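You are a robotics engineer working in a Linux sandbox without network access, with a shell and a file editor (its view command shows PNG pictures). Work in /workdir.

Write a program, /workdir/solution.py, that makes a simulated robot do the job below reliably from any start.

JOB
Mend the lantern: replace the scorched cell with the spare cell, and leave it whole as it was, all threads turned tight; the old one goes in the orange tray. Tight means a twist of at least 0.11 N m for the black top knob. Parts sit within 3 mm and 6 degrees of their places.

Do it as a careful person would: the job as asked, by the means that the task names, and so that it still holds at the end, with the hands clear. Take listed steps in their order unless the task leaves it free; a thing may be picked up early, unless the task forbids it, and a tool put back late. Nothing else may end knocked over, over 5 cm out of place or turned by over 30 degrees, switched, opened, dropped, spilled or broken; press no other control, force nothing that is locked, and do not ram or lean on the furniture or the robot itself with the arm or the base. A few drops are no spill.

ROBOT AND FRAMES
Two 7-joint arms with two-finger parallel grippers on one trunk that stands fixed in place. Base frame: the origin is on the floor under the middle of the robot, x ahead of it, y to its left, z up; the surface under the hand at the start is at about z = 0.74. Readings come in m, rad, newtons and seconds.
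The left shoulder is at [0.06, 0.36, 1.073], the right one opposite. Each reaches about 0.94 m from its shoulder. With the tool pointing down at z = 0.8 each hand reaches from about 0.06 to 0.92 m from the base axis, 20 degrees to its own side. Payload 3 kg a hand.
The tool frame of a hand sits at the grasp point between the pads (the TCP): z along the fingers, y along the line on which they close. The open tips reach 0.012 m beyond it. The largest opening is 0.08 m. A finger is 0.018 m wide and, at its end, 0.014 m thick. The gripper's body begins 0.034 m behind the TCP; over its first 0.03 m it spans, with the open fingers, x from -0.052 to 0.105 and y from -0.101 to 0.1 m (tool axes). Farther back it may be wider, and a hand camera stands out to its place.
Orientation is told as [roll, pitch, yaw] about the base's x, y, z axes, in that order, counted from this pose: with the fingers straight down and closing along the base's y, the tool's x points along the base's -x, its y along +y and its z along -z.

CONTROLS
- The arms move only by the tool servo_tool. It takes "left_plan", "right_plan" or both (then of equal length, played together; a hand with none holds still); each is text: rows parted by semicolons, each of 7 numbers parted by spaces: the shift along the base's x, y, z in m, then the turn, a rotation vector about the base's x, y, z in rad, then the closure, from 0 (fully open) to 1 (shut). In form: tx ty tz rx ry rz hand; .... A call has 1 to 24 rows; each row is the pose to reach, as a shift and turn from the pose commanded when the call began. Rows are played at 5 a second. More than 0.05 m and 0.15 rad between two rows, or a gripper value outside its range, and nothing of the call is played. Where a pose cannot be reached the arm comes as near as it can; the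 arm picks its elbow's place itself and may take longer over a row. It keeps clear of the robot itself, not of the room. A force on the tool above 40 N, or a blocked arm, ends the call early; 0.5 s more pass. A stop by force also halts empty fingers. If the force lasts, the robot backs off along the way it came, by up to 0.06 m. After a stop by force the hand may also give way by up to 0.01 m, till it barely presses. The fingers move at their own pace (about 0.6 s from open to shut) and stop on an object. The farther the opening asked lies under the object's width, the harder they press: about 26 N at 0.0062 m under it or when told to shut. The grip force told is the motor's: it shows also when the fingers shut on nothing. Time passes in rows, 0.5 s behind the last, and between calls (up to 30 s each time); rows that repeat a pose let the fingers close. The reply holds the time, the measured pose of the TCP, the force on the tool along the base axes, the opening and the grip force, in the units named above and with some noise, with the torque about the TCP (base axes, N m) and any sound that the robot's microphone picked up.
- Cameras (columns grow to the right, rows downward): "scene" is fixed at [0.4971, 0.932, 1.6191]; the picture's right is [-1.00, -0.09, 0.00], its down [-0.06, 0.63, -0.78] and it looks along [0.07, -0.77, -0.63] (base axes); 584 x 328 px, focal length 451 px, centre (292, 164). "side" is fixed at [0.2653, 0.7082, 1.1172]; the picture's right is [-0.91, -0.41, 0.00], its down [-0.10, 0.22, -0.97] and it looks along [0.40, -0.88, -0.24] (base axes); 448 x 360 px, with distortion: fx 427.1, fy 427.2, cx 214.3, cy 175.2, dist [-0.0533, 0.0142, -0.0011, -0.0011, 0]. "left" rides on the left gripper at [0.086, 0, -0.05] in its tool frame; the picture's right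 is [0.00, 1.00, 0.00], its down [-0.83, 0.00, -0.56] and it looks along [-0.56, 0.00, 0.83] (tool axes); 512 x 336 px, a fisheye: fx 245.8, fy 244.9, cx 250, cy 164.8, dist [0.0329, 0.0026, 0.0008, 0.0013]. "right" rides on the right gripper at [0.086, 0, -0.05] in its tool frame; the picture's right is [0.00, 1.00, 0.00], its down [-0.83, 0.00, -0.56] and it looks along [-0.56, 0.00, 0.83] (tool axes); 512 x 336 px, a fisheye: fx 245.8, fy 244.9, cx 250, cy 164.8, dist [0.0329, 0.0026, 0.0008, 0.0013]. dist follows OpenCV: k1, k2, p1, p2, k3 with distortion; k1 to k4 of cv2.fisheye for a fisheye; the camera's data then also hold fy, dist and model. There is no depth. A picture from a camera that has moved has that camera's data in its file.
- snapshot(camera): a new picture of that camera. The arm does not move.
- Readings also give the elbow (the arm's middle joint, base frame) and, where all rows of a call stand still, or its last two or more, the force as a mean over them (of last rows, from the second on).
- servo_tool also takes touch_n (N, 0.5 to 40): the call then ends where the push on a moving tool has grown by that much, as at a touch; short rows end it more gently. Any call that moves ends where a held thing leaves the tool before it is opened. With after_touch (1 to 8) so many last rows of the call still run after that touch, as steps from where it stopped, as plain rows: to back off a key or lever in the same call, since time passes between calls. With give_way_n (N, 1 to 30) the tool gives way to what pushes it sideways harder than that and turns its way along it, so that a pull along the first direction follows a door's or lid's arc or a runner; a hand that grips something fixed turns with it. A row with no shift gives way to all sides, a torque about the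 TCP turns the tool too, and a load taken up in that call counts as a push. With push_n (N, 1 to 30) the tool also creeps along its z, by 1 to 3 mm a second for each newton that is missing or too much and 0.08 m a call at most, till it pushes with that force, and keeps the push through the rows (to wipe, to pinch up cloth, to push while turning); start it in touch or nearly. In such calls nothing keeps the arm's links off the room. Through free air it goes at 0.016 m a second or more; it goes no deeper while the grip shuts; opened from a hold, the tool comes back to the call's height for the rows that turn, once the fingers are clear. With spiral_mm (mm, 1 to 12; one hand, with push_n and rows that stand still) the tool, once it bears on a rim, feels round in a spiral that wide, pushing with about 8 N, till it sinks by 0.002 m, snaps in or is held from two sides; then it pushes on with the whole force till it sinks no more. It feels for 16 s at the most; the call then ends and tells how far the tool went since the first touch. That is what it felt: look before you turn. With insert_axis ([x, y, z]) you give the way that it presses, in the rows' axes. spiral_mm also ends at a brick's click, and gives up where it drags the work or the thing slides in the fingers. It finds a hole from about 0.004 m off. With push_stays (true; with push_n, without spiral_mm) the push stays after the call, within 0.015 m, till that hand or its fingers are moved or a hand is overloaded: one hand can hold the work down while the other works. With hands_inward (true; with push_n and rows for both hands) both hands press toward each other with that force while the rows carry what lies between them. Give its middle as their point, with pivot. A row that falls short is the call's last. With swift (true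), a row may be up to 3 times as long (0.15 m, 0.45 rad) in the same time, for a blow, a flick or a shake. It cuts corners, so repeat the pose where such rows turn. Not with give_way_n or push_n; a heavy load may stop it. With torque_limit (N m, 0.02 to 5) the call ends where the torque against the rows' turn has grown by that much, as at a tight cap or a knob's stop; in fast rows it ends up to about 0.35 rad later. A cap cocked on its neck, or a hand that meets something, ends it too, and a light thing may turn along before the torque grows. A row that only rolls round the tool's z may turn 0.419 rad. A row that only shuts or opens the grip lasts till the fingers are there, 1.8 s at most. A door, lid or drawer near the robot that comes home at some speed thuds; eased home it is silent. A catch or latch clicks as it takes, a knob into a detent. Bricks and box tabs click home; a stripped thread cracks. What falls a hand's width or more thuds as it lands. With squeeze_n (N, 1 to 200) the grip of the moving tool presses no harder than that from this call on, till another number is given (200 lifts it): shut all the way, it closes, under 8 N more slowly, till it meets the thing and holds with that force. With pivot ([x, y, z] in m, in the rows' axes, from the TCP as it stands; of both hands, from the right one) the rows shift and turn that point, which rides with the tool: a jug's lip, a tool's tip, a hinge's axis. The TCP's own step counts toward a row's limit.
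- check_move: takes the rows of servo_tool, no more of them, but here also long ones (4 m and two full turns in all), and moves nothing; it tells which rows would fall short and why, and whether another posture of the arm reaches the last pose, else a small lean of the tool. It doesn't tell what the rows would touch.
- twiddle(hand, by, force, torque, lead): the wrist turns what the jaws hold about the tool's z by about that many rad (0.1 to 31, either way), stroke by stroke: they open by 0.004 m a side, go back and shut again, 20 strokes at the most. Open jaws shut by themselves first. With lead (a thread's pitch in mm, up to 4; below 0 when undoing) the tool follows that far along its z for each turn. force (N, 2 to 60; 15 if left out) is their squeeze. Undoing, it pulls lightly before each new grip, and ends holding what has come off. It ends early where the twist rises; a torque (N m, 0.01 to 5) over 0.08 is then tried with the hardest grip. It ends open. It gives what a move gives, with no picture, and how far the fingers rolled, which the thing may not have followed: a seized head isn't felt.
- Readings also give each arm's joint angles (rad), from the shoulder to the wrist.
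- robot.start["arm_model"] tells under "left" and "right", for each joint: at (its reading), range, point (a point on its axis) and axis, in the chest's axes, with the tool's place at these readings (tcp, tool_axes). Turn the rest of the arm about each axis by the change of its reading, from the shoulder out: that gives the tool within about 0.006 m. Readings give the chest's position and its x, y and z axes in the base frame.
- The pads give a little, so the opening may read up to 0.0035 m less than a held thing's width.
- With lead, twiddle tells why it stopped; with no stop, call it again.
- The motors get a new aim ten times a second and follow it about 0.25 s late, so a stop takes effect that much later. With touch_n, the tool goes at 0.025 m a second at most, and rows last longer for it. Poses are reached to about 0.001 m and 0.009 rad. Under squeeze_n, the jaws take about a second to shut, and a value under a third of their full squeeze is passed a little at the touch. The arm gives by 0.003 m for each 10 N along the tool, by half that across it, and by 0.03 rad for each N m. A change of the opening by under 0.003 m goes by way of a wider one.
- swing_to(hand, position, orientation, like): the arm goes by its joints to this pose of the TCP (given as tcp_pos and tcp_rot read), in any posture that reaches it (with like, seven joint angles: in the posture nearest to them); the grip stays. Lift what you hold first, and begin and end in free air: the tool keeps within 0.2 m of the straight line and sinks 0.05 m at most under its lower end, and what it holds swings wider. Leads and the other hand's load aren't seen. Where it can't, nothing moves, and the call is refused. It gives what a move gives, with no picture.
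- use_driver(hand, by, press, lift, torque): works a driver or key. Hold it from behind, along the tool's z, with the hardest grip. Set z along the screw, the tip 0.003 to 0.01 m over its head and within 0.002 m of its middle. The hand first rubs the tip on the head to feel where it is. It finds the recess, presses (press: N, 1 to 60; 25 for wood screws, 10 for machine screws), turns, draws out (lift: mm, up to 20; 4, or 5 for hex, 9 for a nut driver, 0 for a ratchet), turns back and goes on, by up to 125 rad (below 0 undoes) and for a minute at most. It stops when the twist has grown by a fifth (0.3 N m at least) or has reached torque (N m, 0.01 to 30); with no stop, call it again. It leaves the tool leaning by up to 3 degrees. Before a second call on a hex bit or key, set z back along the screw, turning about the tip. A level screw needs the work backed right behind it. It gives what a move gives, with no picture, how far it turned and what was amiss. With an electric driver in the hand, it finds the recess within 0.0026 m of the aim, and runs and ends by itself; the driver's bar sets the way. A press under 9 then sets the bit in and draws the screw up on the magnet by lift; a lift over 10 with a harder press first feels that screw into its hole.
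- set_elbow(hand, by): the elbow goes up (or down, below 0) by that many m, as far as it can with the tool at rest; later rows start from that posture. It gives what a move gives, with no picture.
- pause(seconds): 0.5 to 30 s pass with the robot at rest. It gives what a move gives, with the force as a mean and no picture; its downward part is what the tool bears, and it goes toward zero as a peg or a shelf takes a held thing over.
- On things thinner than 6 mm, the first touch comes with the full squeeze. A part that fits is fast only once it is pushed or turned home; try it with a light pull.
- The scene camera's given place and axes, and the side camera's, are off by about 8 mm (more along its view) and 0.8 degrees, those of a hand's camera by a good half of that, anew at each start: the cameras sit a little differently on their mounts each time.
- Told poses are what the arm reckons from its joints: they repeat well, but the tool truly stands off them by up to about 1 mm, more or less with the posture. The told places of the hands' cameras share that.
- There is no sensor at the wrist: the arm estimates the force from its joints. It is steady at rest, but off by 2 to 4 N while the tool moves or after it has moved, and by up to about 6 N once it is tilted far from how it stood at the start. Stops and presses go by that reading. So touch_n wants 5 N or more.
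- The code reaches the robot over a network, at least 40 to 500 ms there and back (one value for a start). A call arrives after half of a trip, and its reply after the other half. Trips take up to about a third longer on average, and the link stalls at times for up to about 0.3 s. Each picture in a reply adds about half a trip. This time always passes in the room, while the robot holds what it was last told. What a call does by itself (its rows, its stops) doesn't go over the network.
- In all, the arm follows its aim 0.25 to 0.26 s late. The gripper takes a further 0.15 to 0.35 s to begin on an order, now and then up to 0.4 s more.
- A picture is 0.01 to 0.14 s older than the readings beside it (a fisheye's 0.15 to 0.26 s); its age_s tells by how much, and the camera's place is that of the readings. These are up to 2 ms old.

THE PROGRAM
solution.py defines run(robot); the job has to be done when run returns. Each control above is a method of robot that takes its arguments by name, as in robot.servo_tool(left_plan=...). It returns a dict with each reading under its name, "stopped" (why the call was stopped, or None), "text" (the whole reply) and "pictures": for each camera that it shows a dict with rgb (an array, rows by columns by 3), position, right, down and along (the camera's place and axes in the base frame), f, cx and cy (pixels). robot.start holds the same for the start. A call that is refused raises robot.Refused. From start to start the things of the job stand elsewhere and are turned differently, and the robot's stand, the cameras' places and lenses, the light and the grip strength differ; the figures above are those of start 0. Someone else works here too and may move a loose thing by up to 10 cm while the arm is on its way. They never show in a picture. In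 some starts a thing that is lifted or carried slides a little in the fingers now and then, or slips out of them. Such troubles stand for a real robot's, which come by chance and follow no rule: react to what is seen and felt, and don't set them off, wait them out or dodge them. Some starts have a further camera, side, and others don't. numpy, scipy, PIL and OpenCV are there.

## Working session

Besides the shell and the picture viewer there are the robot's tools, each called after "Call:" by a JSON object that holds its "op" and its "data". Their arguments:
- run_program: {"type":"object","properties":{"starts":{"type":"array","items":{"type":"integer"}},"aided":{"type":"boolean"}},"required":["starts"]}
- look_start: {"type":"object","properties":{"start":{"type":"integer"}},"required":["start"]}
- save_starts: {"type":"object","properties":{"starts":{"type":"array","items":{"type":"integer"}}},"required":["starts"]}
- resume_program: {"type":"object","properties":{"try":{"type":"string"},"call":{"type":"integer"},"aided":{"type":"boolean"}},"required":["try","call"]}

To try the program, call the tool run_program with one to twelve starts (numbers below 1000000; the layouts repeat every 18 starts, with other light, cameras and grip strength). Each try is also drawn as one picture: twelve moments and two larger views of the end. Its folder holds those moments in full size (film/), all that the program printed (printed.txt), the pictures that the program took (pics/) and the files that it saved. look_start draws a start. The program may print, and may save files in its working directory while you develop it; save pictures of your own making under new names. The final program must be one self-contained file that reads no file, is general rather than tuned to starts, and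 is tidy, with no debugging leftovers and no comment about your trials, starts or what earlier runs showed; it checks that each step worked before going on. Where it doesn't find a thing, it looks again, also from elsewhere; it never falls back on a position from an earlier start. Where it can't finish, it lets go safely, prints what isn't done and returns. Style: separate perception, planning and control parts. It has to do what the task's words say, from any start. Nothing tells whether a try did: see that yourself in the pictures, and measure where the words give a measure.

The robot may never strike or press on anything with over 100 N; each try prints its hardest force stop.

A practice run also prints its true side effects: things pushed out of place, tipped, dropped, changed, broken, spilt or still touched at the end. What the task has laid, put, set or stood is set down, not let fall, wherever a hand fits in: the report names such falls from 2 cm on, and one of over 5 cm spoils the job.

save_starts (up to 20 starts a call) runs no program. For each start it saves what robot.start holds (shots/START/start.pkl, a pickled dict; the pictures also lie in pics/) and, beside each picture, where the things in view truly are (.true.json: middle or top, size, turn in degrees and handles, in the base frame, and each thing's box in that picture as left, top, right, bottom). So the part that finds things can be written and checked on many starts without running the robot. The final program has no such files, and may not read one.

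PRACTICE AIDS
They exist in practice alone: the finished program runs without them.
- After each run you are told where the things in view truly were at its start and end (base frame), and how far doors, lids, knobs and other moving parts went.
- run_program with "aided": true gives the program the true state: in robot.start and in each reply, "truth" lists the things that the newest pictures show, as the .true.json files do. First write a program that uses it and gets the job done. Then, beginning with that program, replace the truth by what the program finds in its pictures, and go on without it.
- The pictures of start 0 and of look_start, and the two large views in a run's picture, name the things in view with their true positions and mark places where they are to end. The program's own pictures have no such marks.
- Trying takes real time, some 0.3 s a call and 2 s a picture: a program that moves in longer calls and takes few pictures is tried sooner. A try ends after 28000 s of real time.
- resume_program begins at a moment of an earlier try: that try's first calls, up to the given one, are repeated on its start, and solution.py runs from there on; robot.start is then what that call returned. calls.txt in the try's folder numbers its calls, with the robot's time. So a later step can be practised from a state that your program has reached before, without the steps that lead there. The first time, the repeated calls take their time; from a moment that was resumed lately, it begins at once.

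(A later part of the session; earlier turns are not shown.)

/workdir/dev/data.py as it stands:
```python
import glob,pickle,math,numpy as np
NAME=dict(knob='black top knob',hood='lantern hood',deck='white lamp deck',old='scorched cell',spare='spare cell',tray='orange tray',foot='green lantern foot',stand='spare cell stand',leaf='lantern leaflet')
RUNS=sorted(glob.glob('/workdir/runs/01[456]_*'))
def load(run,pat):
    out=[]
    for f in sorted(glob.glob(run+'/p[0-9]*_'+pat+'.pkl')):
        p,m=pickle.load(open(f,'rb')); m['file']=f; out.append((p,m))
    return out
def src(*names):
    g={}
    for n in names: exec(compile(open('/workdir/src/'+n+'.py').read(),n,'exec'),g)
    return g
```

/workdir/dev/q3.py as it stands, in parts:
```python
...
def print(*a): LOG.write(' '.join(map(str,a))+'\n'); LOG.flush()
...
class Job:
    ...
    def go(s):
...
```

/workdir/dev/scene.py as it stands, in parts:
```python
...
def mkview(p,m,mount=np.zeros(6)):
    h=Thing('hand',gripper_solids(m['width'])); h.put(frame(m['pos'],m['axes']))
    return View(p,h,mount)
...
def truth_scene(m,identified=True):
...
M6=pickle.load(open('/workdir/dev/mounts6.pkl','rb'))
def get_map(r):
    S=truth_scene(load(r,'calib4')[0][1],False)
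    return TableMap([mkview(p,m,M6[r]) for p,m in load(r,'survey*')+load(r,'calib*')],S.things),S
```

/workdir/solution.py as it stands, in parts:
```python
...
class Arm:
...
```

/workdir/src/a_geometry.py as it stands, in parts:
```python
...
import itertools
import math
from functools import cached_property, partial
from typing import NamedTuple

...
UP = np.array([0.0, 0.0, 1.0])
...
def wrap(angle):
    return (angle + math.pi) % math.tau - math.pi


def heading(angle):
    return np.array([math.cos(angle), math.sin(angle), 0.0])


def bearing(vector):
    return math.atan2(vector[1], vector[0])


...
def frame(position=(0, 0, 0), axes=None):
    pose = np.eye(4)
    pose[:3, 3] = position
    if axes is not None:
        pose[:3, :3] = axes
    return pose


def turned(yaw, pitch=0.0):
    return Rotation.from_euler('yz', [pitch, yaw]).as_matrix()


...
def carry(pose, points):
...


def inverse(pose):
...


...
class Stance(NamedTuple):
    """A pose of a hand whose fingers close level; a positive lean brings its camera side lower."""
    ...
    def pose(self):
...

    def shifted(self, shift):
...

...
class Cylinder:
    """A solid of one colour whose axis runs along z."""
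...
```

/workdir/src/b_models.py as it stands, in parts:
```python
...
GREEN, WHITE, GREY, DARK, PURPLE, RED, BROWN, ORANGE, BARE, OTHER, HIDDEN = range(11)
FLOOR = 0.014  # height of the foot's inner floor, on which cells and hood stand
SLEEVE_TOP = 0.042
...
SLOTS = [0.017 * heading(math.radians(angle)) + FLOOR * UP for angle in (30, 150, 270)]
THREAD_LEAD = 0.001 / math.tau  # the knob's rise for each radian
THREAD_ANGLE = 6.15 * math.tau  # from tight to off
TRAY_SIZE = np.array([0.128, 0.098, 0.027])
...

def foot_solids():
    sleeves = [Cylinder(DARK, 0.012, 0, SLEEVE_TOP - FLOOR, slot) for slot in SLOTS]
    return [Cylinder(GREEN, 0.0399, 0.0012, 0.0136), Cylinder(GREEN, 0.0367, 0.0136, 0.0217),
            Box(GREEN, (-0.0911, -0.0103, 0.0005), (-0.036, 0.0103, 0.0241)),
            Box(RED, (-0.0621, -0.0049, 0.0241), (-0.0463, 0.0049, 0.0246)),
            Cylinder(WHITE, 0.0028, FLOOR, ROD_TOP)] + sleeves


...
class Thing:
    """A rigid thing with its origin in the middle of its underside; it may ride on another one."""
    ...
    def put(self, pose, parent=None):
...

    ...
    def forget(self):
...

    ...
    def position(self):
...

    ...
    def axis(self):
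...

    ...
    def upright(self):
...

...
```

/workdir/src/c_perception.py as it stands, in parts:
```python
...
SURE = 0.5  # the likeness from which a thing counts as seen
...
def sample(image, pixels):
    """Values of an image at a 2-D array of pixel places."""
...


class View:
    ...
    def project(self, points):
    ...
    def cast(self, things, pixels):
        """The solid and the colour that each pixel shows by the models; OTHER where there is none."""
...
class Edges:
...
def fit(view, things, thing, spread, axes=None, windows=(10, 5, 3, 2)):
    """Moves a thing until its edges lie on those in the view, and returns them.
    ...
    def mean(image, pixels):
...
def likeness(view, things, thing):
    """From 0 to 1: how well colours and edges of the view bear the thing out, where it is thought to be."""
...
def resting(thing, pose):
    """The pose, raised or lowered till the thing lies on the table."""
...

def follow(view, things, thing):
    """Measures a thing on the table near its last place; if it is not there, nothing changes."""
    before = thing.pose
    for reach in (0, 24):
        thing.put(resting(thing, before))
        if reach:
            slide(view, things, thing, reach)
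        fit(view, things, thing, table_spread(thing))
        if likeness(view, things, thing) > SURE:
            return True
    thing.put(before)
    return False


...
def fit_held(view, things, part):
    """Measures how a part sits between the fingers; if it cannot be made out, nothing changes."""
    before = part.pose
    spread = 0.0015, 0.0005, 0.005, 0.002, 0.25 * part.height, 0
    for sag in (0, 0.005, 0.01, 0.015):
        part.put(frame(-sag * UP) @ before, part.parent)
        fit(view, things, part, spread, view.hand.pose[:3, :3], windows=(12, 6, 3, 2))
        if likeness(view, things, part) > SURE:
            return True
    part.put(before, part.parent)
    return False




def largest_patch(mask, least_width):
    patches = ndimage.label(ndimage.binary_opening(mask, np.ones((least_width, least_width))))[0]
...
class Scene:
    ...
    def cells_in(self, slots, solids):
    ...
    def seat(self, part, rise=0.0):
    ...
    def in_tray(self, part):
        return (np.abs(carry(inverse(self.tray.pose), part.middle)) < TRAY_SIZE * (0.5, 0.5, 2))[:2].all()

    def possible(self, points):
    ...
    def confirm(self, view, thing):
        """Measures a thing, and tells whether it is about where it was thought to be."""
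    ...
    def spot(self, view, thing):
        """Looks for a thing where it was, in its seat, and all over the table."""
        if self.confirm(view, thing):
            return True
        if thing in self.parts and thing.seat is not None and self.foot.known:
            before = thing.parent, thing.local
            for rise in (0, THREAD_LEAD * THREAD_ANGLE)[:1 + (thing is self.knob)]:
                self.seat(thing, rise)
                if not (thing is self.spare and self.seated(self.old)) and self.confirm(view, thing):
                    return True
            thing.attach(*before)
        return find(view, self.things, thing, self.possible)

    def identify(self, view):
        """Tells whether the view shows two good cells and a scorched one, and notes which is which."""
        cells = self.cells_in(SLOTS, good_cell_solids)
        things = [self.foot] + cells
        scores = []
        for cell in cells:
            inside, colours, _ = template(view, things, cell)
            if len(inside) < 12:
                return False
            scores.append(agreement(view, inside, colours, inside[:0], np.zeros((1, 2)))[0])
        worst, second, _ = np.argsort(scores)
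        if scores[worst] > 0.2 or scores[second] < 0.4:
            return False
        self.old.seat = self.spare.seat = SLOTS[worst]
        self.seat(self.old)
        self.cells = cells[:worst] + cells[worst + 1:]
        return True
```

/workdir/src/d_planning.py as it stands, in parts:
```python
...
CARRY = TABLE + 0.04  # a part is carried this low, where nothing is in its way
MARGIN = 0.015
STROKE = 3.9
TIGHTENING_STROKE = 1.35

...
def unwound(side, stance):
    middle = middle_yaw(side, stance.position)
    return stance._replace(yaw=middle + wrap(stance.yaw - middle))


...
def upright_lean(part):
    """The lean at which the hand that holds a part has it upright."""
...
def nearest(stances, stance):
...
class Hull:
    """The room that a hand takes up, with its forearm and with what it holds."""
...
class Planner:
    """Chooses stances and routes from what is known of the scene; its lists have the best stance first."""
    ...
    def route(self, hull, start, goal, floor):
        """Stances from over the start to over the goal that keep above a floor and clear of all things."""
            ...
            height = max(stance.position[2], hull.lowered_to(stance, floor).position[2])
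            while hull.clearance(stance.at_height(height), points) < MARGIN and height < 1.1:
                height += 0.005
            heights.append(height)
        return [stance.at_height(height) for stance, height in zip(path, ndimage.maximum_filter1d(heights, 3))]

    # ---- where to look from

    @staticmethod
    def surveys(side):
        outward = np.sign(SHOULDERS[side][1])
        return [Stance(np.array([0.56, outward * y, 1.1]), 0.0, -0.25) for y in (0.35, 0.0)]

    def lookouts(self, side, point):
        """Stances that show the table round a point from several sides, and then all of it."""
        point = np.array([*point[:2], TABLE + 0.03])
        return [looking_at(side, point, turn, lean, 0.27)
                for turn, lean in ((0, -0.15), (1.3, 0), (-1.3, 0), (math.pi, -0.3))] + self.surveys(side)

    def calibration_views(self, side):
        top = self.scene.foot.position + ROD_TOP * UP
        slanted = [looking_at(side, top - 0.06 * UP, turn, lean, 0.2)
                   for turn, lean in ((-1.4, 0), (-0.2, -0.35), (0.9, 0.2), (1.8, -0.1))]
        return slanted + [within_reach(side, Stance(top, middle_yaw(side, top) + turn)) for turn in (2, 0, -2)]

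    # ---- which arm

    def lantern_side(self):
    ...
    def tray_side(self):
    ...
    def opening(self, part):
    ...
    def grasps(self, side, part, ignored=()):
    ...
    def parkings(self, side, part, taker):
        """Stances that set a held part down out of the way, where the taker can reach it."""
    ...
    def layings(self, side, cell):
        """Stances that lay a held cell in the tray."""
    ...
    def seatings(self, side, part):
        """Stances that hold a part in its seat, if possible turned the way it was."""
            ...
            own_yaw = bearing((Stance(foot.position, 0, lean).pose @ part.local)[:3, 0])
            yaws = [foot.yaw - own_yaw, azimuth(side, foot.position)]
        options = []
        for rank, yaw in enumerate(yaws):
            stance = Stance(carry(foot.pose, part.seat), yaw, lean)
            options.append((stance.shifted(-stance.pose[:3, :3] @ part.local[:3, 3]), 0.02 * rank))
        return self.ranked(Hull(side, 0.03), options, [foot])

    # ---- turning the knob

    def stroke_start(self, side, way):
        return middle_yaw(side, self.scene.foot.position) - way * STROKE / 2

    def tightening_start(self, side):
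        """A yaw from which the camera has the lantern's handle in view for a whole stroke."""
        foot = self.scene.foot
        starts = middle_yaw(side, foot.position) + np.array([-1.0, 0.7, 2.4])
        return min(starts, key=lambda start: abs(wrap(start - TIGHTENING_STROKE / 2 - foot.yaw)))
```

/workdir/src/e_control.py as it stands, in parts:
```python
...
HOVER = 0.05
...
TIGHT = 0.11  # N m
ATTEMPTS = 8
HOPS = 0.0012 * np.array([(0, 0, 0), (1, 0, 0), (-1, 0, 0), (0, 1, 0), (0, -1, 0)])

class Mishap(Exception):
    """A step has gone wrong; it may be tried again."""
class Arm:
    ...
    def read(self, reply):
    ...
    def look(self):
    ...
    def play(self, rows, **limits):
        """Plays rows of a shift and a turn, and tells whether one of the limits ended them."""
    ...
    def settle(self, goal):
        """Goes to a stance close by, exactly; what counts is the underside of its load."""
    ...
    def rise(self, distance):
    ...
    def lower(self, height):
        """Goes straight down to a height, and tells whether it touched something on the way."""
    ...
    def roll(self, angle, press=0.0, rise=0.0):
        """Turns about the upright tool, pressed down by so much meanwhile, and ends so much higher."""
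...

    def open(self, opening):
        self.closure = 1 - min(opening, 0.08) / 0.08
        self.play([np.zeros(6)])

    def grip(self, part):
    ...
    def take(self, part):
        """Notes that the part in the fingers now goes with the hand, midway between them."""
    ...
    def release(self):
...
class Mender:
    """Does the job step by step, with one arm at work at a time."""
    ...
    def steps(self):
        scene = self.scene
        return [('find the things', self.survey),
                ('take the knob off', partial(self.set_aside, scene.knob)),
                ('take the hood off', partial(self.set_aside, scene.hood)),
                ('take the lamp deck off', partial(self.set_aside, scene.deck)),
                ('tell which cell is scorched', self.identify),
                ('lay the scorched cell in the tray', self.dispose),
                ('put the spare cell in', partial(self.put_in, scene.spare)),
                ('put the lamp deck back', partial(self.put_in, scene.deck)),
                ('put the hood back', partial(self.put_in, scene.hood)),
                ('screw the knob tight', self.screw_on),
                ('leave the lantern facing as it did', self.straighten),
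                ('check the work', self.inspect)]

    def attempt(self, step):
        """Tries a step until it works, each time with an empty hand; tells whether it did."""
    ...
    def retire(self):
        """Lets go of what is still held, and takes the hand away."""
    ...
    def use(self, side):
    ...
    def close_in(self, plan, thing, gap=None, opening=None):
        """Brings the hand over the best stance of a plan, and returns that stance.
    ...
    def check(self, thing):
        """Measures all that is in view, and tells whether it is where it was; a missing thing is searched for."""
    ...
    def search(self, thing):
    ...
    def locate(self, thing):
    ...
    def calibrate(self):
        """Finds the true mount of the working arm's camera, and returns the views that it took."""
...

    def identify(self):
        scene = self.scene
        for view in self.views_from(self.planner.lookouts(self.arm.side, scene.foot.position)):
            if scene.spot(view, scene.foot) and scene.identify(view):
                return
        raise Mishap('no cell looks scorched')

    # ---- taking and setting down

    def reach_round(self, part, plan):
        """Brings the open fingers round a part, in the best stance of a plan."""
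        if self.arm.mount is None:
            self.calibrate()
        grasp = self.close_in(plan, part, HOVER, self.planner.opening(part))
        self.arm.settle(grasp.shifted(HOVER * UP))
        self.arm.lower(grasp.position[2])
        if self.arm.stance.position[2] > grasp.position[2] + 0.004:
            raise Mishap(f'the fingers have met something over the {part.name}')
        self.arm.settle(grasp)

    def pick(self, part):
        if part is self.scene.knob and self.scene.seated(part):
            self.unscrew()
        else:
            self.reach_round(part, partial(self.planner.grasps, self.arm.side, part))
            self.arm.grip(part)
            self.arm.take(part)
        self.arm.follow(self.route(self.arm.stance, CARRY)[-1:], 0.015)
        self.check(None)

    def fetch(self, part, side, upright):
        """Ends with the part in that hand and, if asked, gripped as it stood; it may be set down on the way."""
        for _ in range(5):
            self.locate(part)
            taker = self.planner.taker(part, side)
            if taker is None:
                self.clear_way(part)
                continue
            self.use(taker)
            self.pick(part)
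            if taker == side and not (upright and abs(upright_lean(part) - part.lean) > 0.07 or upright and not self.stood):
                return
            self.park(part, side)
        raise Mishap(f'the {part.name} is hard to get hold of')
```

```bash
cd /workdir && python - <<'EOF'
import re
p='src/a_geometry.py'; s=open(p).read()
s=s.replace("import math\nfrom functools","import math\nfrom contextlib import suppress\nfrom functools")
open(p,'w').write(s)

p='src/b_models.py'; s=open(p).read()
s=s.replace("""def foot_solids():
    sleeves = [Cylinder(DARK, 0.012, 0, SLEEVE_TOP - FLOOR, slot) for slot in SLOTS]
""","""def foot_solids():
    \"\"\"The lantern's foot with its rod and the sleeves of its cells; its handle points along -x.\"\"\"
    sleeves = [Cylinder(DARK, 0.012, 0, SLEEVE_TOP - FLOOR, slot) for slot in SLOTS]
""")
open(p,'w').write(s)

p='src/c_perception.py'; s=open(p).read()
s=s.replace("""    before = part.pose
    spread = 0.0015, 0.0005, 0.005, 0.002, 0.25 * part.height, 0
    for sag in (0, 0.005, 0.01, 0.015):
        part.put(frame(-sag * UP) @ before, part.parent)
        fit(view, things, part, spread, view.hand.pose[:3, :3], windows=(12, 6, 3, 2))
        if likeness(view, things, part) > SURE:
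            return True
    part.put(before, part.parent)
    return False




""","""    before, across = part.pose, view.hand.pose[:3, 1]
    axes = np.column_stack([np.cross(across, part.axis), across, part.axis])
    spread = 0.0015, 0.0005, 0.005, 0.002, 0.25 * part.height, 0
    for sag in (0, 0.005, 0.01, 0.015):
        part.put(frame(-sag * UP) @ before, part.parent)
        fit(view, things, part, spread, Rotation.from_matrix(axes).as_matrix(), windows=(12, 6, 3, 2))
        if likeness(view, things, part) > SURE:
            return True
    part.put(before, part.parent)
    return False


def turn_to_handle(view, things, foot):
    \"\"\"Turns the lantern to where the view shows its handle, or to where the handle may be hidden.\"\"\"
    turns = np.linspace(-math.pi, math.pi, 73)
    outward = np.array([-heading(foot.yaw + turn) for turn in turns])
    pixels = view.project(foot.position + 0.02 * UP + np.linspace(0.05, 0.086, 8)[:, None, None] * outward)
    solids, colours = view.cast(things, pixels.reshape(-1, 2))
    handle = [solid for solid in foot.solids if isinstance(solid, Box)]
    shown = (colours == OTHER) | ((colours != HIDDEN) & [solid in handle for solid in solids])
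    evidence = (sample(view.colours[GREEN] + view.colours[RED], pixels) - 0.5) * shown.reshape(pixels.shape[:2])
    foot.put(foot.pose @ frame(axes=turned(turns[np.argmax(evidence.mean(axis=0) - 0.05 * np.sqrt(np.abs(turns)))])))


""")
s=s.replace("""        return (np.abs(carry(inverse(self.tray.pose), part.middle)) < TRAY_SIZE * (0.5, 0.5, 2))[:2].all()
""","""        return (np.abs(carry(inverse(self.tray.pose), part.middle)[:2]) < TRAY_SIZE[:2] / 2).all()
""")
s=s.replace("""                if not (thing is self.spare and self.seated(self.old)) and self.confirm(view, thing):
""","""                if self.confirm(view, thing):
""")
s=s.replace("""    def identify(self, view):""","""    def hangs(self, view, lift):
        \"\"\"Tells whether the view shows the lantern lifted by that much, rather than on the table.\"\"\"
        standing, scores = self.foot.pose, []
        for height in (lift, 0):
            self.foot.put(frame(height * UP) @ standing)
            fit(view, self.things, self.foot, (0.001, 0.001, 0, 0, 0, 0.1), windows=(4, 2))
            scores.append(likeness(view, self.things, self.foot))
        self.foot.put(standing)
        return scores[0] > scores[1]

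    def identify(self, view):""")
open(p,'w').write(s)

p='src/d_planning.py'; s=open(p).read()
s=s.replace("MARGIN = 0.015\n","MARGIN = 0.015\nGAP = 0.008  # under a held part, before it is lowered by feel\n")
s=s.replace("""    # ---- turning the knob
""","""    @staticmethod
    def way_out(part, stance):
        \"\"\"Stances by which a part leaves its seat; a cell is drawn away from the rod once it is out of its sleeve.\"\"\"
        free = stance.shifted((part.entry + GAP) * UP)
        return [free, free.shifted(-0.04 * heading(stance.yaw))] if part.lean else [free]

    def entrances(self, side, part):
        return [self.way_out(part, seating)[-1] for seating in self.seatings(side, part)]

    # ---- turning the knob
""")
open(p,'w').write(s)

p='src/e_control.py'; s=open(p).read()
i=s.index("    # ---- taking and setting down")
s=s[:i]+'''    # ---- taking and setting down

    def reach_round(self, part):
        """Brings the open fingers round a part."""
        if self.arm.mount is None:
            self.calibrate()
        plan = partial(self.planner.grasps, self.arm.side, part)
        grasp = self.close_in(plan, part, HOVER, self.planner.opening(part))
        self.arm.settle(grasp.shifted(HOVER * UP))
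        self.arm.lower(grasp.position[2])
        if self.arm.stance.position[2] > grasp.position[2] + 0.004:
            raise Mishap(f'the fingers have met something over the {part.name}')
        self.arm.settle(grasp)

    def pick(self, part):
        """Lifts a part, and tells whether it stood upright."""
        self.reach_round(part)
        stood, seated = part.upright, self.scene.seated(part)
        if seated and part is self.scene.knob:
            self.unscrew()
        else:
            self.arm.grip(part)
            self.arm.take(part)
        if seated:
            self.arm.follow(self.planner.way_out(part, self.arm.stance), 0.015)
        self.arm.follow(self.route(self.arm.stance, CARRY)[-1:], 0.015)
        self.check(None)
        return stood

    def fetch(self, part, side, upright):
        """Ends with the part in that hand and, if asked, gripped as it stood; it may be set down on the way."""
        for _ in range(5):
            self.locate(part)
            taker = self.planner.taker(part, side)
            if taker is None:
                self.clear_way(part)
                continue
            self.use(taker)
            if (self.pick(part) or not upright) and taker == side:
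                return
            self.park(part, side)
        raise Mishap(f'the {part.name} is hard to get hold of')

    def clear_way(self, part):
        blocker = self.planner.blocker(part)
        if blocker is None:
            self.search(part)
            raise Mishap(f'no hand can get at the {part.name}')
        self.set_aside(blocker)

    def set_down(self, part, goal):
        """Lowers the held part from over a stance until it bears, lets go, and looks how it has come to rest."""
        self.arm.lower(goal.position[2] - GAP)
        if self.arm.stance.position[2] > goal.position[2] + 0.012:
            raise Mishap(f'something is in the way of the {part.name}')
        part.put(come_to_rest(part))
        self.arm.release()
        self.arm.rise(HOVER)
        self.check(part)

    def park(self, part, taker):
        self.set_down(part, self.close_in(partial(self.planner.parkings, self.arm.side, part, taker), None))

    def set_aside(self, part):
        side = self.planner.lantern_side()
        self.fetch(part, side, upright=False)
        self.park(part, side)

    def take_off(self, part):
        self.locate(part)
        if self.scene.seated(part):
            self.set_aside(part)
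        if self.scene.seated(part):
            raise Mishap(f'the {part.name} is still on the lantern')

    def dispose(self):
        scene, cell = self.scene, self.scene.old
        self.locate(cell)
        if not scene.in_tray(cell):
            self.fetch(cell, self.planner.tray_side(), upright=False)
            self.set_down(cell, self.close_in(partial(self.planner.layings, self.arm.side, cell), scene.tray))
        if not scene.in_tray(cell):
            raise Mishap('the scorched cell has missed the tray')
        cell.put(cell.pose, scene.tray)

    # ---- putting together

    def insert(self, part, rise=0.0):
        """Brings a part down to so much over its seat, feeling for the way where it meets a rim; it stays held."""
        foot, side = self.scene.foot, self.planner.lantern_side()
        self.fetch(part, side, upright=True)
        self.close_in(partial(self.planner.entrances, side, part), foot, 0)
        plan, height = partial(self.planner.seatings, side, part), part.entry + GAP
        for hop in HOPS:
            self.arm.settle(nearest(plan(), self.arm.stance).shifted(height * UP))
            if not self.check(foot):
                raise Mishap('things are not where they were seen')
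            seating = nearest(plan(), self.arm.stance)
            self.arm.settle(seating.shifted(hop + height * UP))
            self.arm.lower(seating.position[2] - GAP)
            height = self.arm.stance.position[2] - seating.position[2]
            if abs(height - rise) < 0.004:
                self.arm.load = None
                self.scene.seat(part, rise)
                return
            height += 0.005
        raise Mishap(f'the {part.name} does not go home')

    def put_in(self, part):
        self.locate(part)
        if not self.scene.seated(part):
            self.insert(part)
            self.arm.release()
            self.arm.rise(HOVER)
            self.check(part)
        if not self.scene.seated(part):
            raise Mishap(f'the {part.name} has not stayed in its seat')

    # ---- turning the knob

    def note_turn(self, angle):
        self.undone += angle
        self.scene.seat(self.scene.knob, THREAD_LEAD * np.clip(self.undone, 0, THREAD_ANGLE))

    def watch_lantern(self):
        """Measures the lantern under the hand, and returns how far it has turned."""
        scene, view = self.scene, self.arm.look()
        before = scene.foot.yaw
        turn_to_handle(view, scene.things, scene.foot)
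        if not scene.confirm(view, scene.foot):
            self.arm.release()
            self.search(scene.foot)
            raise Mishap('the lantern is not where it was seen')
        turn = wrap(scene.foot.yaw - before)
        self.note_turn(-turn)
        return turn

    def grip_knob(self, yaw):
        """Takes a new grip of the knob at a yaw, centred by a view before and after the hand has rolled there."""
        arm, knob = self.arm, self.scene.knob
        if np.linalg.norm(arm.stance.position - knob.grip_point) > 0.006:
            self.reach_round(knob)
        arm.release()
        self.watch_lantern()
        first = knob.grip_point
        arm.roll(yaw - arm.stance.yaw)
        self.watch_lantern()
        arm.settle(Stance((first + knob.grip_point) / 2, yaw))
        try:
            arm.grip(knob)
        except Mishap:
            knob.forget()
            raise

    def stroke(self, angle, press):
        self.arm.roll(angle, press, THREAD_LEAD * angle)
        self.note_turn(angle)

    def comes_off(self):
        """Tries the knob with a short pull; if the lantern does not come along, the knob stays in the hand."""
        arm, knob = self.arm, self.scene.knob
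        arm.take(knob)
        arm.rise(PULL)
        if not self.scene.hangs(arm.look(), PULL):
            return True
        arm.load = None
        self.note_turn(0)
        arm.rise(-PULL)
        return False

    def unscrew(self):
        for _ in range(20):
            self.grip_knob(self.planner.stroke_start(self.arm.side, 1))
            if self.undone < LOOSE:
                self.stroke(LOOSE / 2, FIRM_PRESS)
            else:
                self.stroke(STROKE, LIGHT_PRESS)
            if self.undone > THREAD_ANGLE + 1 and self.comes_off():
                return
        raise Mishap('the knob does not come off')

    def screw_on(self):
        knob = self.scene.knob
        self.locate(knob)
        if not self.scene.seated(knob):
            self.insert(knob, THREAD_LEAD * THREAD_ANGLE)
            self.undone = THREAD_ANGLE
            self.stroke(-3.0, 0)
        for _ in range(12):
            if self.undone > LOOSE + 0.5:
                self.grip_knob(self.planner.stroke_start(self.arm.side, -1))
                self.stroke(-min(STROKE, self.undone - LOOSE), LIGHT_PRESS)
        if not any(self.tighten() for _ in range(8)):
            self.arm.release()
            self.set_aside(knob)
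            raise Mishap('the knob has not found its thread')
        self.arm.release()

    def tighten(self):
        """Turns the knob in small steps for one stroke, and tells whether it has become tight.

        The lantern is pressed on the table; once it turns along, the knob can get no tighter.
        """
        arm = self.arm
        self.grip_knob(self.planner.tightening_start(arm.side))
        arm.rise(-FIRM_PRESS)
        twists, dragged = [], 0.0
        for _ in range(round(TIGHTENING_STROKE / NOTCH)):
            self.stroke(-NOTCH, 0)
            dragged -= self.watch_lantern()
            twists.append(arm.twist)
            if dragged > NOTCH / 2 and arm.mean_twist() > TIGHT + 0.04 or np.sum(twists[-3:]) > 9 * TIGHT:
                arm.rise(FIRM_PRESS)
                return True
        arm.rise(FIRM_PRESS)
        return False

    def straighten(self):
        """Turns the lantern back, lifted by its knob, if the work has turned it."""
        arm = self.arm
        for _ in range(3):
            turn = np.clip(wrap(self.lantern_yaw - self.scene.foot.yaw), -1, 1)
            if abs(turn) < math.radians(12):
                return
            self.grip_knob(self.planner.tightening_start(arm.side) - TIGHTENING_STROKE / 2)
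            arm.rise(PULL)
            arm.roll(turn)
            arm.rise(-PULL)
            self.note_turn(turn)
            arm.release()
            self.watch_lantern()
        raise Mishap('the lantern does not turn back')

    def inspect(self):
        scene = self.scene
        self.search(scene.hood)
        self.search(scene.knob)
        if not (scene.seated(scene.hood) and scene.seated(scene.knob)):
            raise Mishap('the lantern is not whole')
        self.use(self.planner.tray_side())
        self.search(scene.old)
        self.dispose()


def run(robot):
    mender = Mender(robot)
    steps = mender.steps()
    while steps and mender.attempt(steps[0][1]):
        steps.pop(0)
    mender.retire()
    print('Not done: ' + '; '.join(name for name, _ in steps) + '.' if steps else 'The lantern is mended.')
'''
s=s.replace("partial(self.set_aside, scene.","partial(self.take_off, scene.")
s=s.replace("ATTEMPTS = 8\n","""LOOSE = 2.3  # turned this far from tight, the knob runs freely
NOTCH = 0.15
LIGHT_PRESS, FIRM_PRESS = 0.001, 0.0035  # the arm gives 0.0003 m for each newton
PULL = 0.005
ATTEMPTS = 8
""")
s=s.replace('''    def open(self, opening):''','''    def mean_twist(self):
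        twists = []
        for _ in range(5):
            self.play(np.zeros((2, 6)))
            twists.append(self.twist)
        return np.mean(twists)

    def open(self, opening):''')
open(p,'w').write(s)

p='src/c_perception.py'; s=open(p).read()
s=s.replace('''def follow(view, things, thing):''','''def come_to_rest(part):
    """The pose on the table that a part takes when it is let go."""
    stands = part.axis[2] > math.cos(part.righting_tilt)
    axes = turned(part.yaw) if stands else turned(bearing(part.axis), part.fallen_tilt)
    return resting(part, frame(part.position if stands else part.middle - axes[:, 2] * part.height / 2, axes))


def follow(view, things, thing):''')
open(p,'w').write(s)
EOF
cat > dev/t8.py <<'EOF'
from scene import *
import time
# hangs, turn_to_handle, knob likeness, fit_held
rng=np.random.default_rng(0)
for r in RUNS[:26]:
    if r not in M6: continue
    out=[]
    for name,shift in(('un_pull',0),('un_last',0.005)):
        for p,m in load(r,name):
            S=truth_scene(m,False); p=dict(p); m=dict(m)
            p['position']=np.array(p['position'])+shift*UP; m['pos']=m['pos']+shift*UP
            v=mkview(p,m,M6[r]); S.knob.put(frame(m['pos']-0.0155*UP),v.hand)
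            out.append(S.hangs(v,0.005))
    errs=[]
    for p,m in (load(r,'un[0-9]')+load(r,'on[0-9]')+load(r,'tight*'))[::2]:
        S=truth_scene(m,False); v=mkview(p,m,M6[r]); y=S.foot.yaw
        if S.knob.parent is None and S.knob.known: S.knob.put(S.knob.pose,S.foot)
        d=rng.choice([0,0.15,-0.15,0.8,-2]); S.foot.put(S.foot.pose@frame(axes=turned(d)))
        turn_to_handle(v,S.things,S.foot); ok=S.confirm(v,S.foot)
        errs.append('%.1f>%.0f%s(k%.1f,h%.0f)'%(d,math.degrees(wrap(S.foot.yaw-y)),'' if ok else '!',likeness(v,S.things,S.knob),math.degrees(wrap(bearing(-m['axes'][:,0])-y))))
    print(r[-11:],out,' '.join(errs),flush=True)
EOF
cd dev && OMP_NUM_THREADS=1 timeout 550 python t8.py
```

```text
/014_start0 [False, True] -2.0>-0(k0.8,h78) 0.8>0(k0.5,h79) -0.1>-1(k0.5,h78) 0.1>-1(k0.7,h75) 0.1>-0(k0.5,h75) 0.0>0(k0.5,h-71) 0.0>1(k0.5,h-68) 0.0>0(k0.4,h-68) 0.0>1(k0.3,h-68) -2.0>0(k0.3,h-97) 0.8>47(k0.3,h-155) -2.0>-60(k0.4,h150) -0.1>-1(k0.4,h93) 0.8>0(k0.6,h-95) -2.0>-0(k0.6,h-152) 0.8>5(k0.7,h151)
/014_start9 [False, True] 0.8>-0(k0.7,h-4) -0.1>1(k0.4,h-4) -0.1>0(k0.6,h-6) -2.0>0(k0.7,h-8) 0.1>1(k0.6,h-8) -2.0>-4(k0.4,h-155) 0.8>46(k0.8,h-156) 0.0>-2(k0.8,h-156) 0.1>9(k0.2,h-151) -2.0>-28(k0.3,h180) -0.1>1(k0.6,h122) 0.0>0(k0.5,h65) 0.8>1(k0.4,h8) 0.8>33(k0.6,h179) -2.0>1(k0.7,h122) 0.0>0(k0.8,h65)
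/015_start1 [False, True] 0.0>1(k0.8,h11) -2.0>1(k0.9,h9) 0.0>-0(k0.5,h-138) -0.1>0(k0.7,h-138) 0.0>-0(k0.5,h-133) 0.1>0(k0.4,h-51) -0.1>0(k0.4,h-51) -0.1>0(k0.4,h-51) -0.1>0(k0.4,h-51) 0.0>0(k0.5,h-51)
015_start10 [False, True] 0.0>-0(k0.8,h38) 0.0>0(k0.8,h37) 0.0>-1(k0.8,h-111) 0.8>-0(k0.6,h-107) -0.1>-0(k0.7,h-102) 0.8>1(k0.7,h-38) 0.1>1(k0.7,h-38) 0.8>1(k0.7,h-38) 0.8>1(k0.7,h-38) 0.1>1(k0.7,h-38)
015_start11 [False, True] -0.1>0(k0.8,h30) -2.0>-0(k0.8,h27) -2.0>-0(k0.9,h-118) -2.0>-0(k0.8,h-103) 0.1>-0(k0.7,h-97) 0.8>-2(k0.8,h-10) -2.0>-2(k0.8,h-10) 0.8>-2(k0.8,h-10) -2.0>-2(k0.9,h-10) 0.8>-2(k0.8,h-10)
015_start12 [False, True] 0.8>0(k0.9,h5) 0.1>0(k0.6,h3) -2.0>-0(k0.8,h-143) 0.0>-0(k0.4,h-141) -0.1>0(k0.4,h-139) 0.8>1(k0.5,h-71) -2.0>1(k0.5,h-71) -0.1>1(k0.5,h-71) 0.1>1(k0.5,h-71) 0.1>1(k0.5,h-71)
015_start13 [False, True] -0.1>1(k0.8,h-7) -0.1>0(k0.8,h-8) 0.8>44(k0.7,h-155) -2.0>-4(k0.6,h-150) 0.0>0(k0.7,h-149) -2.0>1(k0.5,h-58) -0.1>1(k0.5,h-58) 0.1>1(k0.5,h-58) 0.8>1(k0.5,h-58) -0.1>1(k0.5,h-58)
015_start14 [False, True] 0.1>1(k0.8,h-36) 0.1>0(k0.8,h-39)
/015_start2 [False, True] 0.8>0(k0.9,h61) -0.1>1(k0.6,h62) -0.1>-3(k0.4,h-85) 0.1>0(k0.5,h-66) 0.8>0(k0.7,h-58) 0.1>0(k0.7,h17) 0.1>0(k0.8,h17) -2.0>0(k0.8,h17) 0.1>0(k0.8,h17) 0.1>0(k0.8,h17)
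/015_start3 [False, True] 0.8>-0(k0.8,h82) 0.8>0(k0.7,h76) 0.0>-1(k0.9,h-80) 0.0>-0(k0.8,h-77) 0.1>-0(k0.8,h-76) -2.0>0(k0.8,h-3) -0.1>0(k0.8,h-3) 0.8>0(k0.8,h-3) 0.1>0(k0.8,h-3) 0.1>0(k0.8,h-3)
/015_start4 [False, True] 0.8>1(k0.8,h50) -2.0>1(k0.8,h46)
/015_start6 [False, True] 0.0>1(k0.9,h105) 0.0>1(k0.7,h105)
/015_start7 [False, True] 0.8>1(k0.9,h41) 0.1>1(k0.6,h38) -0.1>1(k0.3,h-113) 0.0>1(k0.7,h-109) -2.0>-2(k0.6,h-106) -0.1>1(k0.8,h-26) -2.0>1(k0.7,h-26) 0.8>1(k0.7,h-26) 0.8>1(k0.8,h-26) 0.1>1(k0.7,h-26)
/015_start8 [False, True] 0.8>1(k0.9,h12) 0.0>0(k0.8,h8) -0.1>-0(k0.5,h-140) -0.1>0(k0.8,h-139) -2.0>-0(k0.6,h-139) 0.0>0(k0.8,h-66) -2.0>0(k0.8,h-66) 0.0>0(k0.8,h-66) 0.8>0(k0.8,h-66) -0.1>0(k0.8,h-66)
016_start14 [False, True] -2.0>0(k0.8,h-36) 0.1>-1(k0.8,h-36)
016_start15 [False, True] -2.0>1(k0.9,h23) 0.8>1(k0.7,h21) -2.0>-0(k0.8,h-128) 0.0>7(k0.7,h-126) 0.8>-1(k0.4,h-127) -2.0>-0(k0.7,h-138)
016_start16 [False, True] 0.0>-2(k0.8,h-2) 0.1>-1(k0.5,h-4) 0.8>1(k0.7,h-152) 0.0>1(k0.8,h-151) -0.1>0(k0.6,h-151) 0.8>46(k0.6,h-164) 0.8>45(k0.6,h-170)
016_start17 [False, True] -2.0>1(k0.8,h5) -0.1>0(k0.8,h4) -0.1>-0(k0.3,h-133) -0.1>-1(k0.7,h-132) -2.0>-2(k0.3,h-131) 0.0>-1(k0.7,h-146) -0.1>-8(k0.7,h-159) 0.0>0(k0.7,h-173) -0.1>-9(k0.7,h176) -2.0>-49(k0.7,h163)
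016_start18 [False, True] 0.8>1(k0.9,h79) 0.1>1(k0.8,h76)
016_start19 [False, True] -2.0>-0(k0.9,h11) 0.8>-0(k0.8,h8) -2.0>-1(k0.6,h-142) 0.0>-1(k0.6,h-141) -0.1>-1(k0.6,h-140) -2.0>-1(k0.6,h-139)
016_start20 [False, True] 0.8>1(k0.9,h61) -0.1>0(k0.8,h58) -0.1>1(k0.6,h-85) -0.1>-0(k0.8,h-73) -0.1>0(k0.5,h-69) 0.1>0(k0.6,h-84) 0.8>-1(k0.6,h-93)
016_start21 [False, True] 0.0>-0(k0.9,h83) -0.1>0(k0.8,h77) 0.1>-1(k0.8,h-71) 0.8>-0(k0.6,h-63) 0.8>-1(k0.4,h-54)
016_start25 [False, True] 0.8>0(k0.9,h39) -2.0>1(k0.7,h36) -2.0>-0(k0.6,h-111) 0.0>-1(k0.6,h-108) 0.0>-0(k0.7,h-103)
/016_start4 [False, True] 0.0>1(k0.9,h49) 0.8>0(k0.9,h45)
/016_start5 [False, True] -2.0>0(k0.9,h78) -2.0>-0(k0.8,h75) 0.8>-1(k0.7,h-77) -2.0>-1(k0.7,h-72) -2.0>-1(k0.8,h-71) 0.0>-0(k0.6,h-81)
/016_start6 [False, True] 0.0>1(k0.9,h106) -2.0>1(k0.8,h97)
```

```bash
cd /workdir && cat > build.py <<'EOF'
import sys
parts=[open('/workdir/src/%s.py'%n).read().strip('\n') for n in('a_geometry','b_models','c_perception','d_planning','e_control')]
text='\n\n\n'.join(parts)+'\n'
for extra in sys.argv[1:]: text+='\n\n'+open('/workdir/dev/%s.py'%extra).read()
open('/workdir/solution.py','w').write(text)
compile(text,'solution.py','exec'); print(len(text.split('\n')),'lines')
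EOF
cat > dev/hooks.py <<'EOF'
# ---------------- development hooks ----------------
import pickle as _pk, time as _tm, traceback as _tb, builtins as _bi
_LOG=open('log.txt','w'); _D=dict(t=0,n=0,calls=0,depth=0,truth={},seen={},m=None)
_NAME=dict(knob='black top knob',hood='lantern hood',deck='white lamp deck',old='scorched cell',spare='spare cell',tray='orange tray',foot='green lantern foot')
def log(*a): _LOG.write('t%.0f c%d %s%s\n'%(_D['t'],_D['calls'],' '*_D['depth'],' '.join(map(str,a)))); _LOG.flush()
def print(*a): log('PRINT',*a); _bi.print('t%.0f'%_D['t'],*a)
def _fmt(a):
    if isinstance(a,Stance): return 'S(%.4f %.4f %.4f y%.0f l%.0f)'%(*a.position,math.degrees(a.yaw),math.degrees(a.lean))
    if isinstance(a,Thing): return a.name
    if isinstance(a,(float,np.floating)): return '%.4f'%a
    if isinstance(a,list): return '[%d: %s]'%(len(a),_fmt(a[0]) if a else '')
    if isinstance(a,partial): return a.func.__name__
    if isinstance(a,View): return 'view'
    return str(a)[:60]
class _Robot:
    def __init__(s,r): s.r=r; s.start=r.start; s.Refused=r.Refused; s.learn(r.start)
    def learn(s,o):
        _D['t']=o.get('t',_D['t'])
        if 'truth' in o and o.get('pictures'):
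            t=o['truth']; t=t['things'] if isinstance(t,dict) else t
            _D['seen']={a['name']:a for a in t}; _D['truth'].update(_D['seen'])
    def __getattr__(s,n):
        def call(**k):
            _D['calls']+=1
            if _D['calls']>2500: raise RuntimeError('too many calls')
            o=getattr(s.r,n)(**k); s.learn(o)
            if n=='snapshot': _D['pic']=o['pictures'][k['camera']]
            if n=='servo_tool':
                side='right' if 'right_plan' in k else 'left'; _D['F']=o[side+'_wrist_force']
                snd=[l for l in o['text'].split('\n') if any(w in l for w in('sound','heard','thud','click','crack','out of reach'))]
                if o['stopped'] or snd: log('  !',(o['stopped'] or '')[:70],[x[:120] for x in snd],o[side+'_tcp_pos'],o[side+'_wrist_force'])
            if n=='check_move' and 'fall short' in o['text']: log('  check_move',o['text'][:160].replace('\n',' '))
            return o
        return call
def _errors():
    S=_D['m'].scene; out=[]
    for k,name in _NAME.items():
        a=_D['seen'].get(name); t=getattr(S,k)
        if a is None or not t.known or t.parent is S.foot: continue
        c=np.array(a['centre'],float)
        if k=='foot':
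            y=math.radians(a['yaw']); e=(t.position-c-.026*heading(y))[:2]; out.append('foot%s y%.0f/%.0f'%((e*1e3).round(1),math.degrees(wrap(t.yaw-y)),a['yaw']))
        elif k=='tray': out.append('tray%s'%((t.position-c)[:2]*1e3).round(0))
        else: out.append('%s%s%s%s'%(k,'*' if t.parent is not None and t.parent.name=='hand' else '',((t.middle-c)*1e3).round(1),' tilt%.0f/%s'%(math.degrees(math.acos(min(1,t.axis[2]))),a.get('tilt')) if a.get('tilt',0)>2 or t.axis[2]<.999 else ''))
    return ' '.join(out).replace('[ ','[').replace('  ',' ')
def _wrap(cls,name,enter=True,after=None):
    f=getattr(cls,name)
    def g(self,*a,**k):
        if enter: log(name,*map(_fmt,a))
        _D['depth']+=enter; t0=_tm.process_time()
        try: r=f(self,*a,**k)
        finally: _D['depth']-=enter
        if after: log(name,*map(_fmt,a),'->',_fmt(r),after(self),'cpu%.1f'%(_tm.process_time()-t0))
        return r
    setattr(cls,name,g)
for _n in('survey','take_off','identify','dispose','put_in','screw_on','straighten','inspect','search','park','pick','insert','unscrew','tighten','clear_way','retire','calibrate'): _wrap(Mender,_n)
_wrap(Mender,'check',False,lambda m:_errors())
_wrap(Mender,'watch_lantern',False,lambda m:'undone%.2f Tz%.2f F%s '%(m.undone,m.arm.twist,_D.get('F'))+_errors())
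_wrap(Mender,'search',False,lambda m:_errors())
_wrap(Mender,'survey',False,lambda m:'mount%s '%(m.arm.mount*1e3).round(1)+_errors())
_wrap(Mender,'comes_off',False,lambda m:'')
_wrap(Mender,'approach',False,lambda m:_fmt(m.arm.stance))
_wrap(Arm,'lower',False,lambda a:_fmt(a.stance))
_wrap(Arm,'grip',False,lambda a:'w%.4f'%a.width)
_wrap(Arm,'mean_twist',False,lambda a:'')
_look=Arm.look
def _look2(self):
    v=_look(self); _D['n']+=1; S=_D['m'].scene
    state={k:(None if not getattr(S,k).known else getattr(S,k).pose,getattr(S,k).parent and getattr(S,k).parent.name) for k in _NAME}
    _pk.dump((_D['pic'],dict(side=self.side,pos=self.hand.position,axes=self.hand.pose[:3,:3],width=self.width,mount=self.mount,state=state,seat=S.old.seat,all=dict(_D['truth']),seen=list(_D['seen']))),open('p%03d_v.pkl'%_D['n'],'wb'))
    log('  look p%03d'%_D['n'],self.side,_fmt(self.stance))
    return v
Arm.look=_look2
_fh=fit_held
def fit_held(view,things,part):
    b=part.local[:3,3].copy(); ok=_fh(view,things,part); log('  fit_held',ok,((part.local[:3,3]-b)*1e3).round(1),'lean%.1f'%math.degrees(upright_lean(part))); return ok
_init=Mender.__init__
def _init2(self,robot): _D['m']=self; _init(self,robot)
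Mender.__init__=_init2
_run=run
def run(robot):
    try: _run(_Robot(robot))
    except Exception: log(_tb.format_exc()); _bi.print(_tb.format_exc()[-700:])
    if _D['m'].scene.map: _pk.dump(vars(_D['m'].scene.map),open('map.pkl','wb'))
EOF
python build.py hooks; python -m pyflakes solution.py 2>/dev/null | head
```

```text
1862 lines
```

```bash
cd /workdir/dev && cat > t9.py <<'EOF'
from scene import *
import time
def f(a): return 'S(%.3f %.3f %.3f y%.0f l%.0f)'%(*a.position,math.degrees(a.yaw),math.degrees(a.lean))
def hold(S,part,st):
    h=Thing('hand',[]); h.put(st.pose); part.put(part.pose,h); return h
done=set()
for r in RUNS:
    n=int(r.split('start')[1])%18
    if n in done or r not in M6: continue
    done.add(n); t0=time.time()
    mp,S=get_map(r); S.map=mp; P=Planner(S); side=P.lantern_side(); ts=P.tray_side()
    out=['L%d'%n,side,ts,'foot',S.foot.position[:2].round(2)]
    for part in(S.knob,S.hood,S.deck):
        g=P.grasps(side,part); h=hold(S,part,g[0]); k=P.parkings(side,part,side); h.put(k[0].pose); part.put(come_to_rest(part))
        out+=[part.name[:4],len(g),len(k),part.position[:2].round(2)]
    S.cells=S.cells_in(SLOTS[:2],good_cell_solids); S.old.seat=S.spare.seat=SLOTS[2]; S.seat(S.old)
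    tk=P.taker(S.old,ts); out+=['old by',tk]
    g=P.grasps(tk,S.old); h=hold(S,S.old,g[0]); out+=[f(g[0])]
    if tk!=ts:
        k=P.parkings(tk,S.old,ts); h.put(k[0].pose); S.old.put(come_to_rest(S.old)); out+=['via',S.old.position[:2].round(2)]
        g=P.grasps(ts,S.old); h=hold(S,S.old,g[0])
    l=P.layings(ts,S.old); out+=['lay',len(l),f(l[0]) if l else None]
    if l: h.put(l[0].pose); S.old.put(come_to_rest(S.old),S.tray); out+=[S.in_tray(S.old)]
    for part in(S.spare,S.deck,S.hood,S.knob):
        g=P.grasps(side,part); h=hold(S,part,g[0]); e=P.entrances(side,part); 
        rt=P.route(Hull(side,part.grip_width,part),g[0],e[0],CARRY)
        out+=[part.name[:4],len(g),len(e),'z%.2f'%max(s.position[2] for s in rt)]; S.seat(part)
    print(*out,'%.1fs'%(time.time()-t0),flush=True)
EOF
OMP_NUM_THREADS=1 timeout 550 python t9.py
```

```text
L0 right left foot [ 0.55 -0.11] knob 21 280 [ 0.58 -0.28] hood 21 284 [ 0.76 -0.14] lamp 21 242 [0.5  0.08] old by left S(0.534 -0.096 0.805 y-52 l35) lay 33 S(0.816 0.177 0.780 y-194 l-25) True spar 8 1 z0.85 lamp 21 2 z0.91 hood 21 2 z0.98 knob 21 1 z0.90 2.6s
L9 right right foot [ 0.81 -0.16] knob 21 416 [ 0.64 -0.2 ] hood 21 373 [ 0.6  -0.36] lamp 21 285 [ 0.68 -0.04] old by right S(0.788 -0.172 0.805 y31 l35) lay 11 S(0.814 0.071 0.773 y189 l-35) True spar 9 1 z0.84 lamp 21 2 z0.91 hood 21 2 z0.98 knob 21 1 z0.90 2.4s
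L1 right right foot [ 0.8  -0.16] knob 21 370 [ 0.64 -0.1 ] hood 21 365 [ 0.68 -0.32] lamp 21 286 [0.66 0.06] old by right S(0.783 -0.163 0.805 y15 l35) lay 21 S(0.808 0.039 0.780 y167 l-25) True spar 10 1 z0.86 lamp 21 2 z0.91 hood 21 2 z0.98 knob 21 1 z0.90 2.5s
L10 right right foot [ 0.67 -0.23] knob 21 321 [ 0.5  -0.22] hood 21 306 [ 0.56 -0.4 ] lamp 21 213 [ 0.58 -0.08] old by right S(0.650 -0.223 0.805 y-11 l35) lay 24 S(0.813 -0.027 0.769 y183 l-40) True spar 2 1 z0.94 lamp 21 2 z0.91 hood 21 2 z0.98 knob 21 1 z0.90 2.7s
L11 right left foot [ 0.67 -0.03] knob 21 341 [ 0.5  -0.06] hood 21 317 [0.52 0.12] lamp 21 255 [ 0.58 -0.2 ] old by left S(0.647 -0.028 0.805 y-3 l35) lay 21 S(0.816 0.177 0.780 y-194 l-25) True spar 7 1 z0.89 lamp 21 2 z0.91 hood 21 2 z0.98 knob 21 1 z0.90 2.4s
L12 right right foot [ 0.65 -0.17] knob 21 333 [ 0.54 -0.3 ] hood 21 324 [ 0.5  -0.04] lamp 21 249 [0.68 0.02] old by right S(0.627 -0.175 0.805 y22 l35) lay 10 S(0.840 -0.093 0.780 y158 l-25) True spar 13 1 z0.89 lamp 21 2 z0.91 hood 21 2 z0.98 knob 21 1 z0.90 2.4s
L13 right left foot [ 0.75 -0.03] knob 21 411 [ 0.58 -0.04] hood 21 370 [0.6 0.1] lamp 21 320 [ 0.56 -0.18] old by left S(0.734 -0.045 0.805 y34 l35) lay 32 S(0.816 0.177 0.780 y-194 l-25) True spar 16 1 z0.84 lamp 21 2 z0.91 hood 21 2 z0.98 knob 21 1 z0.90 2.4s
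L14 right right foot [ 0.68 -0.17] knob 21 281 [0.64 0.  ] hood 21 276 [ 0.62 -0.38] lamp 21 210 [ 0.52 -0.12] old by right S(0.672 -0.185 0.805 y63 l35) lay 11 S(0.814 0.071 0.773 y189 l-35) True spar 8 1 z0.87 lamp 21 2 z0.91 hood 21 2 z0.98 knob 21 1 z0.90 2.1s
L2 right left foot [ 0.71 -0.14] knob 21 386 [ 0.54 -0.1 ] hood 21 370 [ 0.56 -0.28] lamp 21 274 [0.64 0.02] old by left S(0.689 -0.129 0.805 y-35 l35) lay 33 S(0.816 0.177 0.780 y-194 l-25) True spar 10 1 z0.94 lamp 21 2 z0.91 hood 21 2 z0.98 knob 21 1 z0.90 2.4s
L3 right left foot [ 0.7  -0.16] knob 21 377 [ 0.54 -0.2 ] hood 21 362 [ 0.62 -0.36] lamp 21 253 [0.68 0.02] old by left S(0.693 -0.142 0.805 y-56 l35) lay 11 S(0.863 0.025 0.769 y-182 l-40) True spar 3 1 z0.90 lamp 21 2 z0.91 hood 21 2 z0.98 knob 21 1 z0.90 2.3sTraceback (most recent call last):
  File "/workdir/dev/t9.py", line 25, in <module>
    g=P.grasps(side,part); h=hold(S,part,g[0]); e=P.entrances(side,part);
                                         ~^^^
IndexError: list index out of range
```

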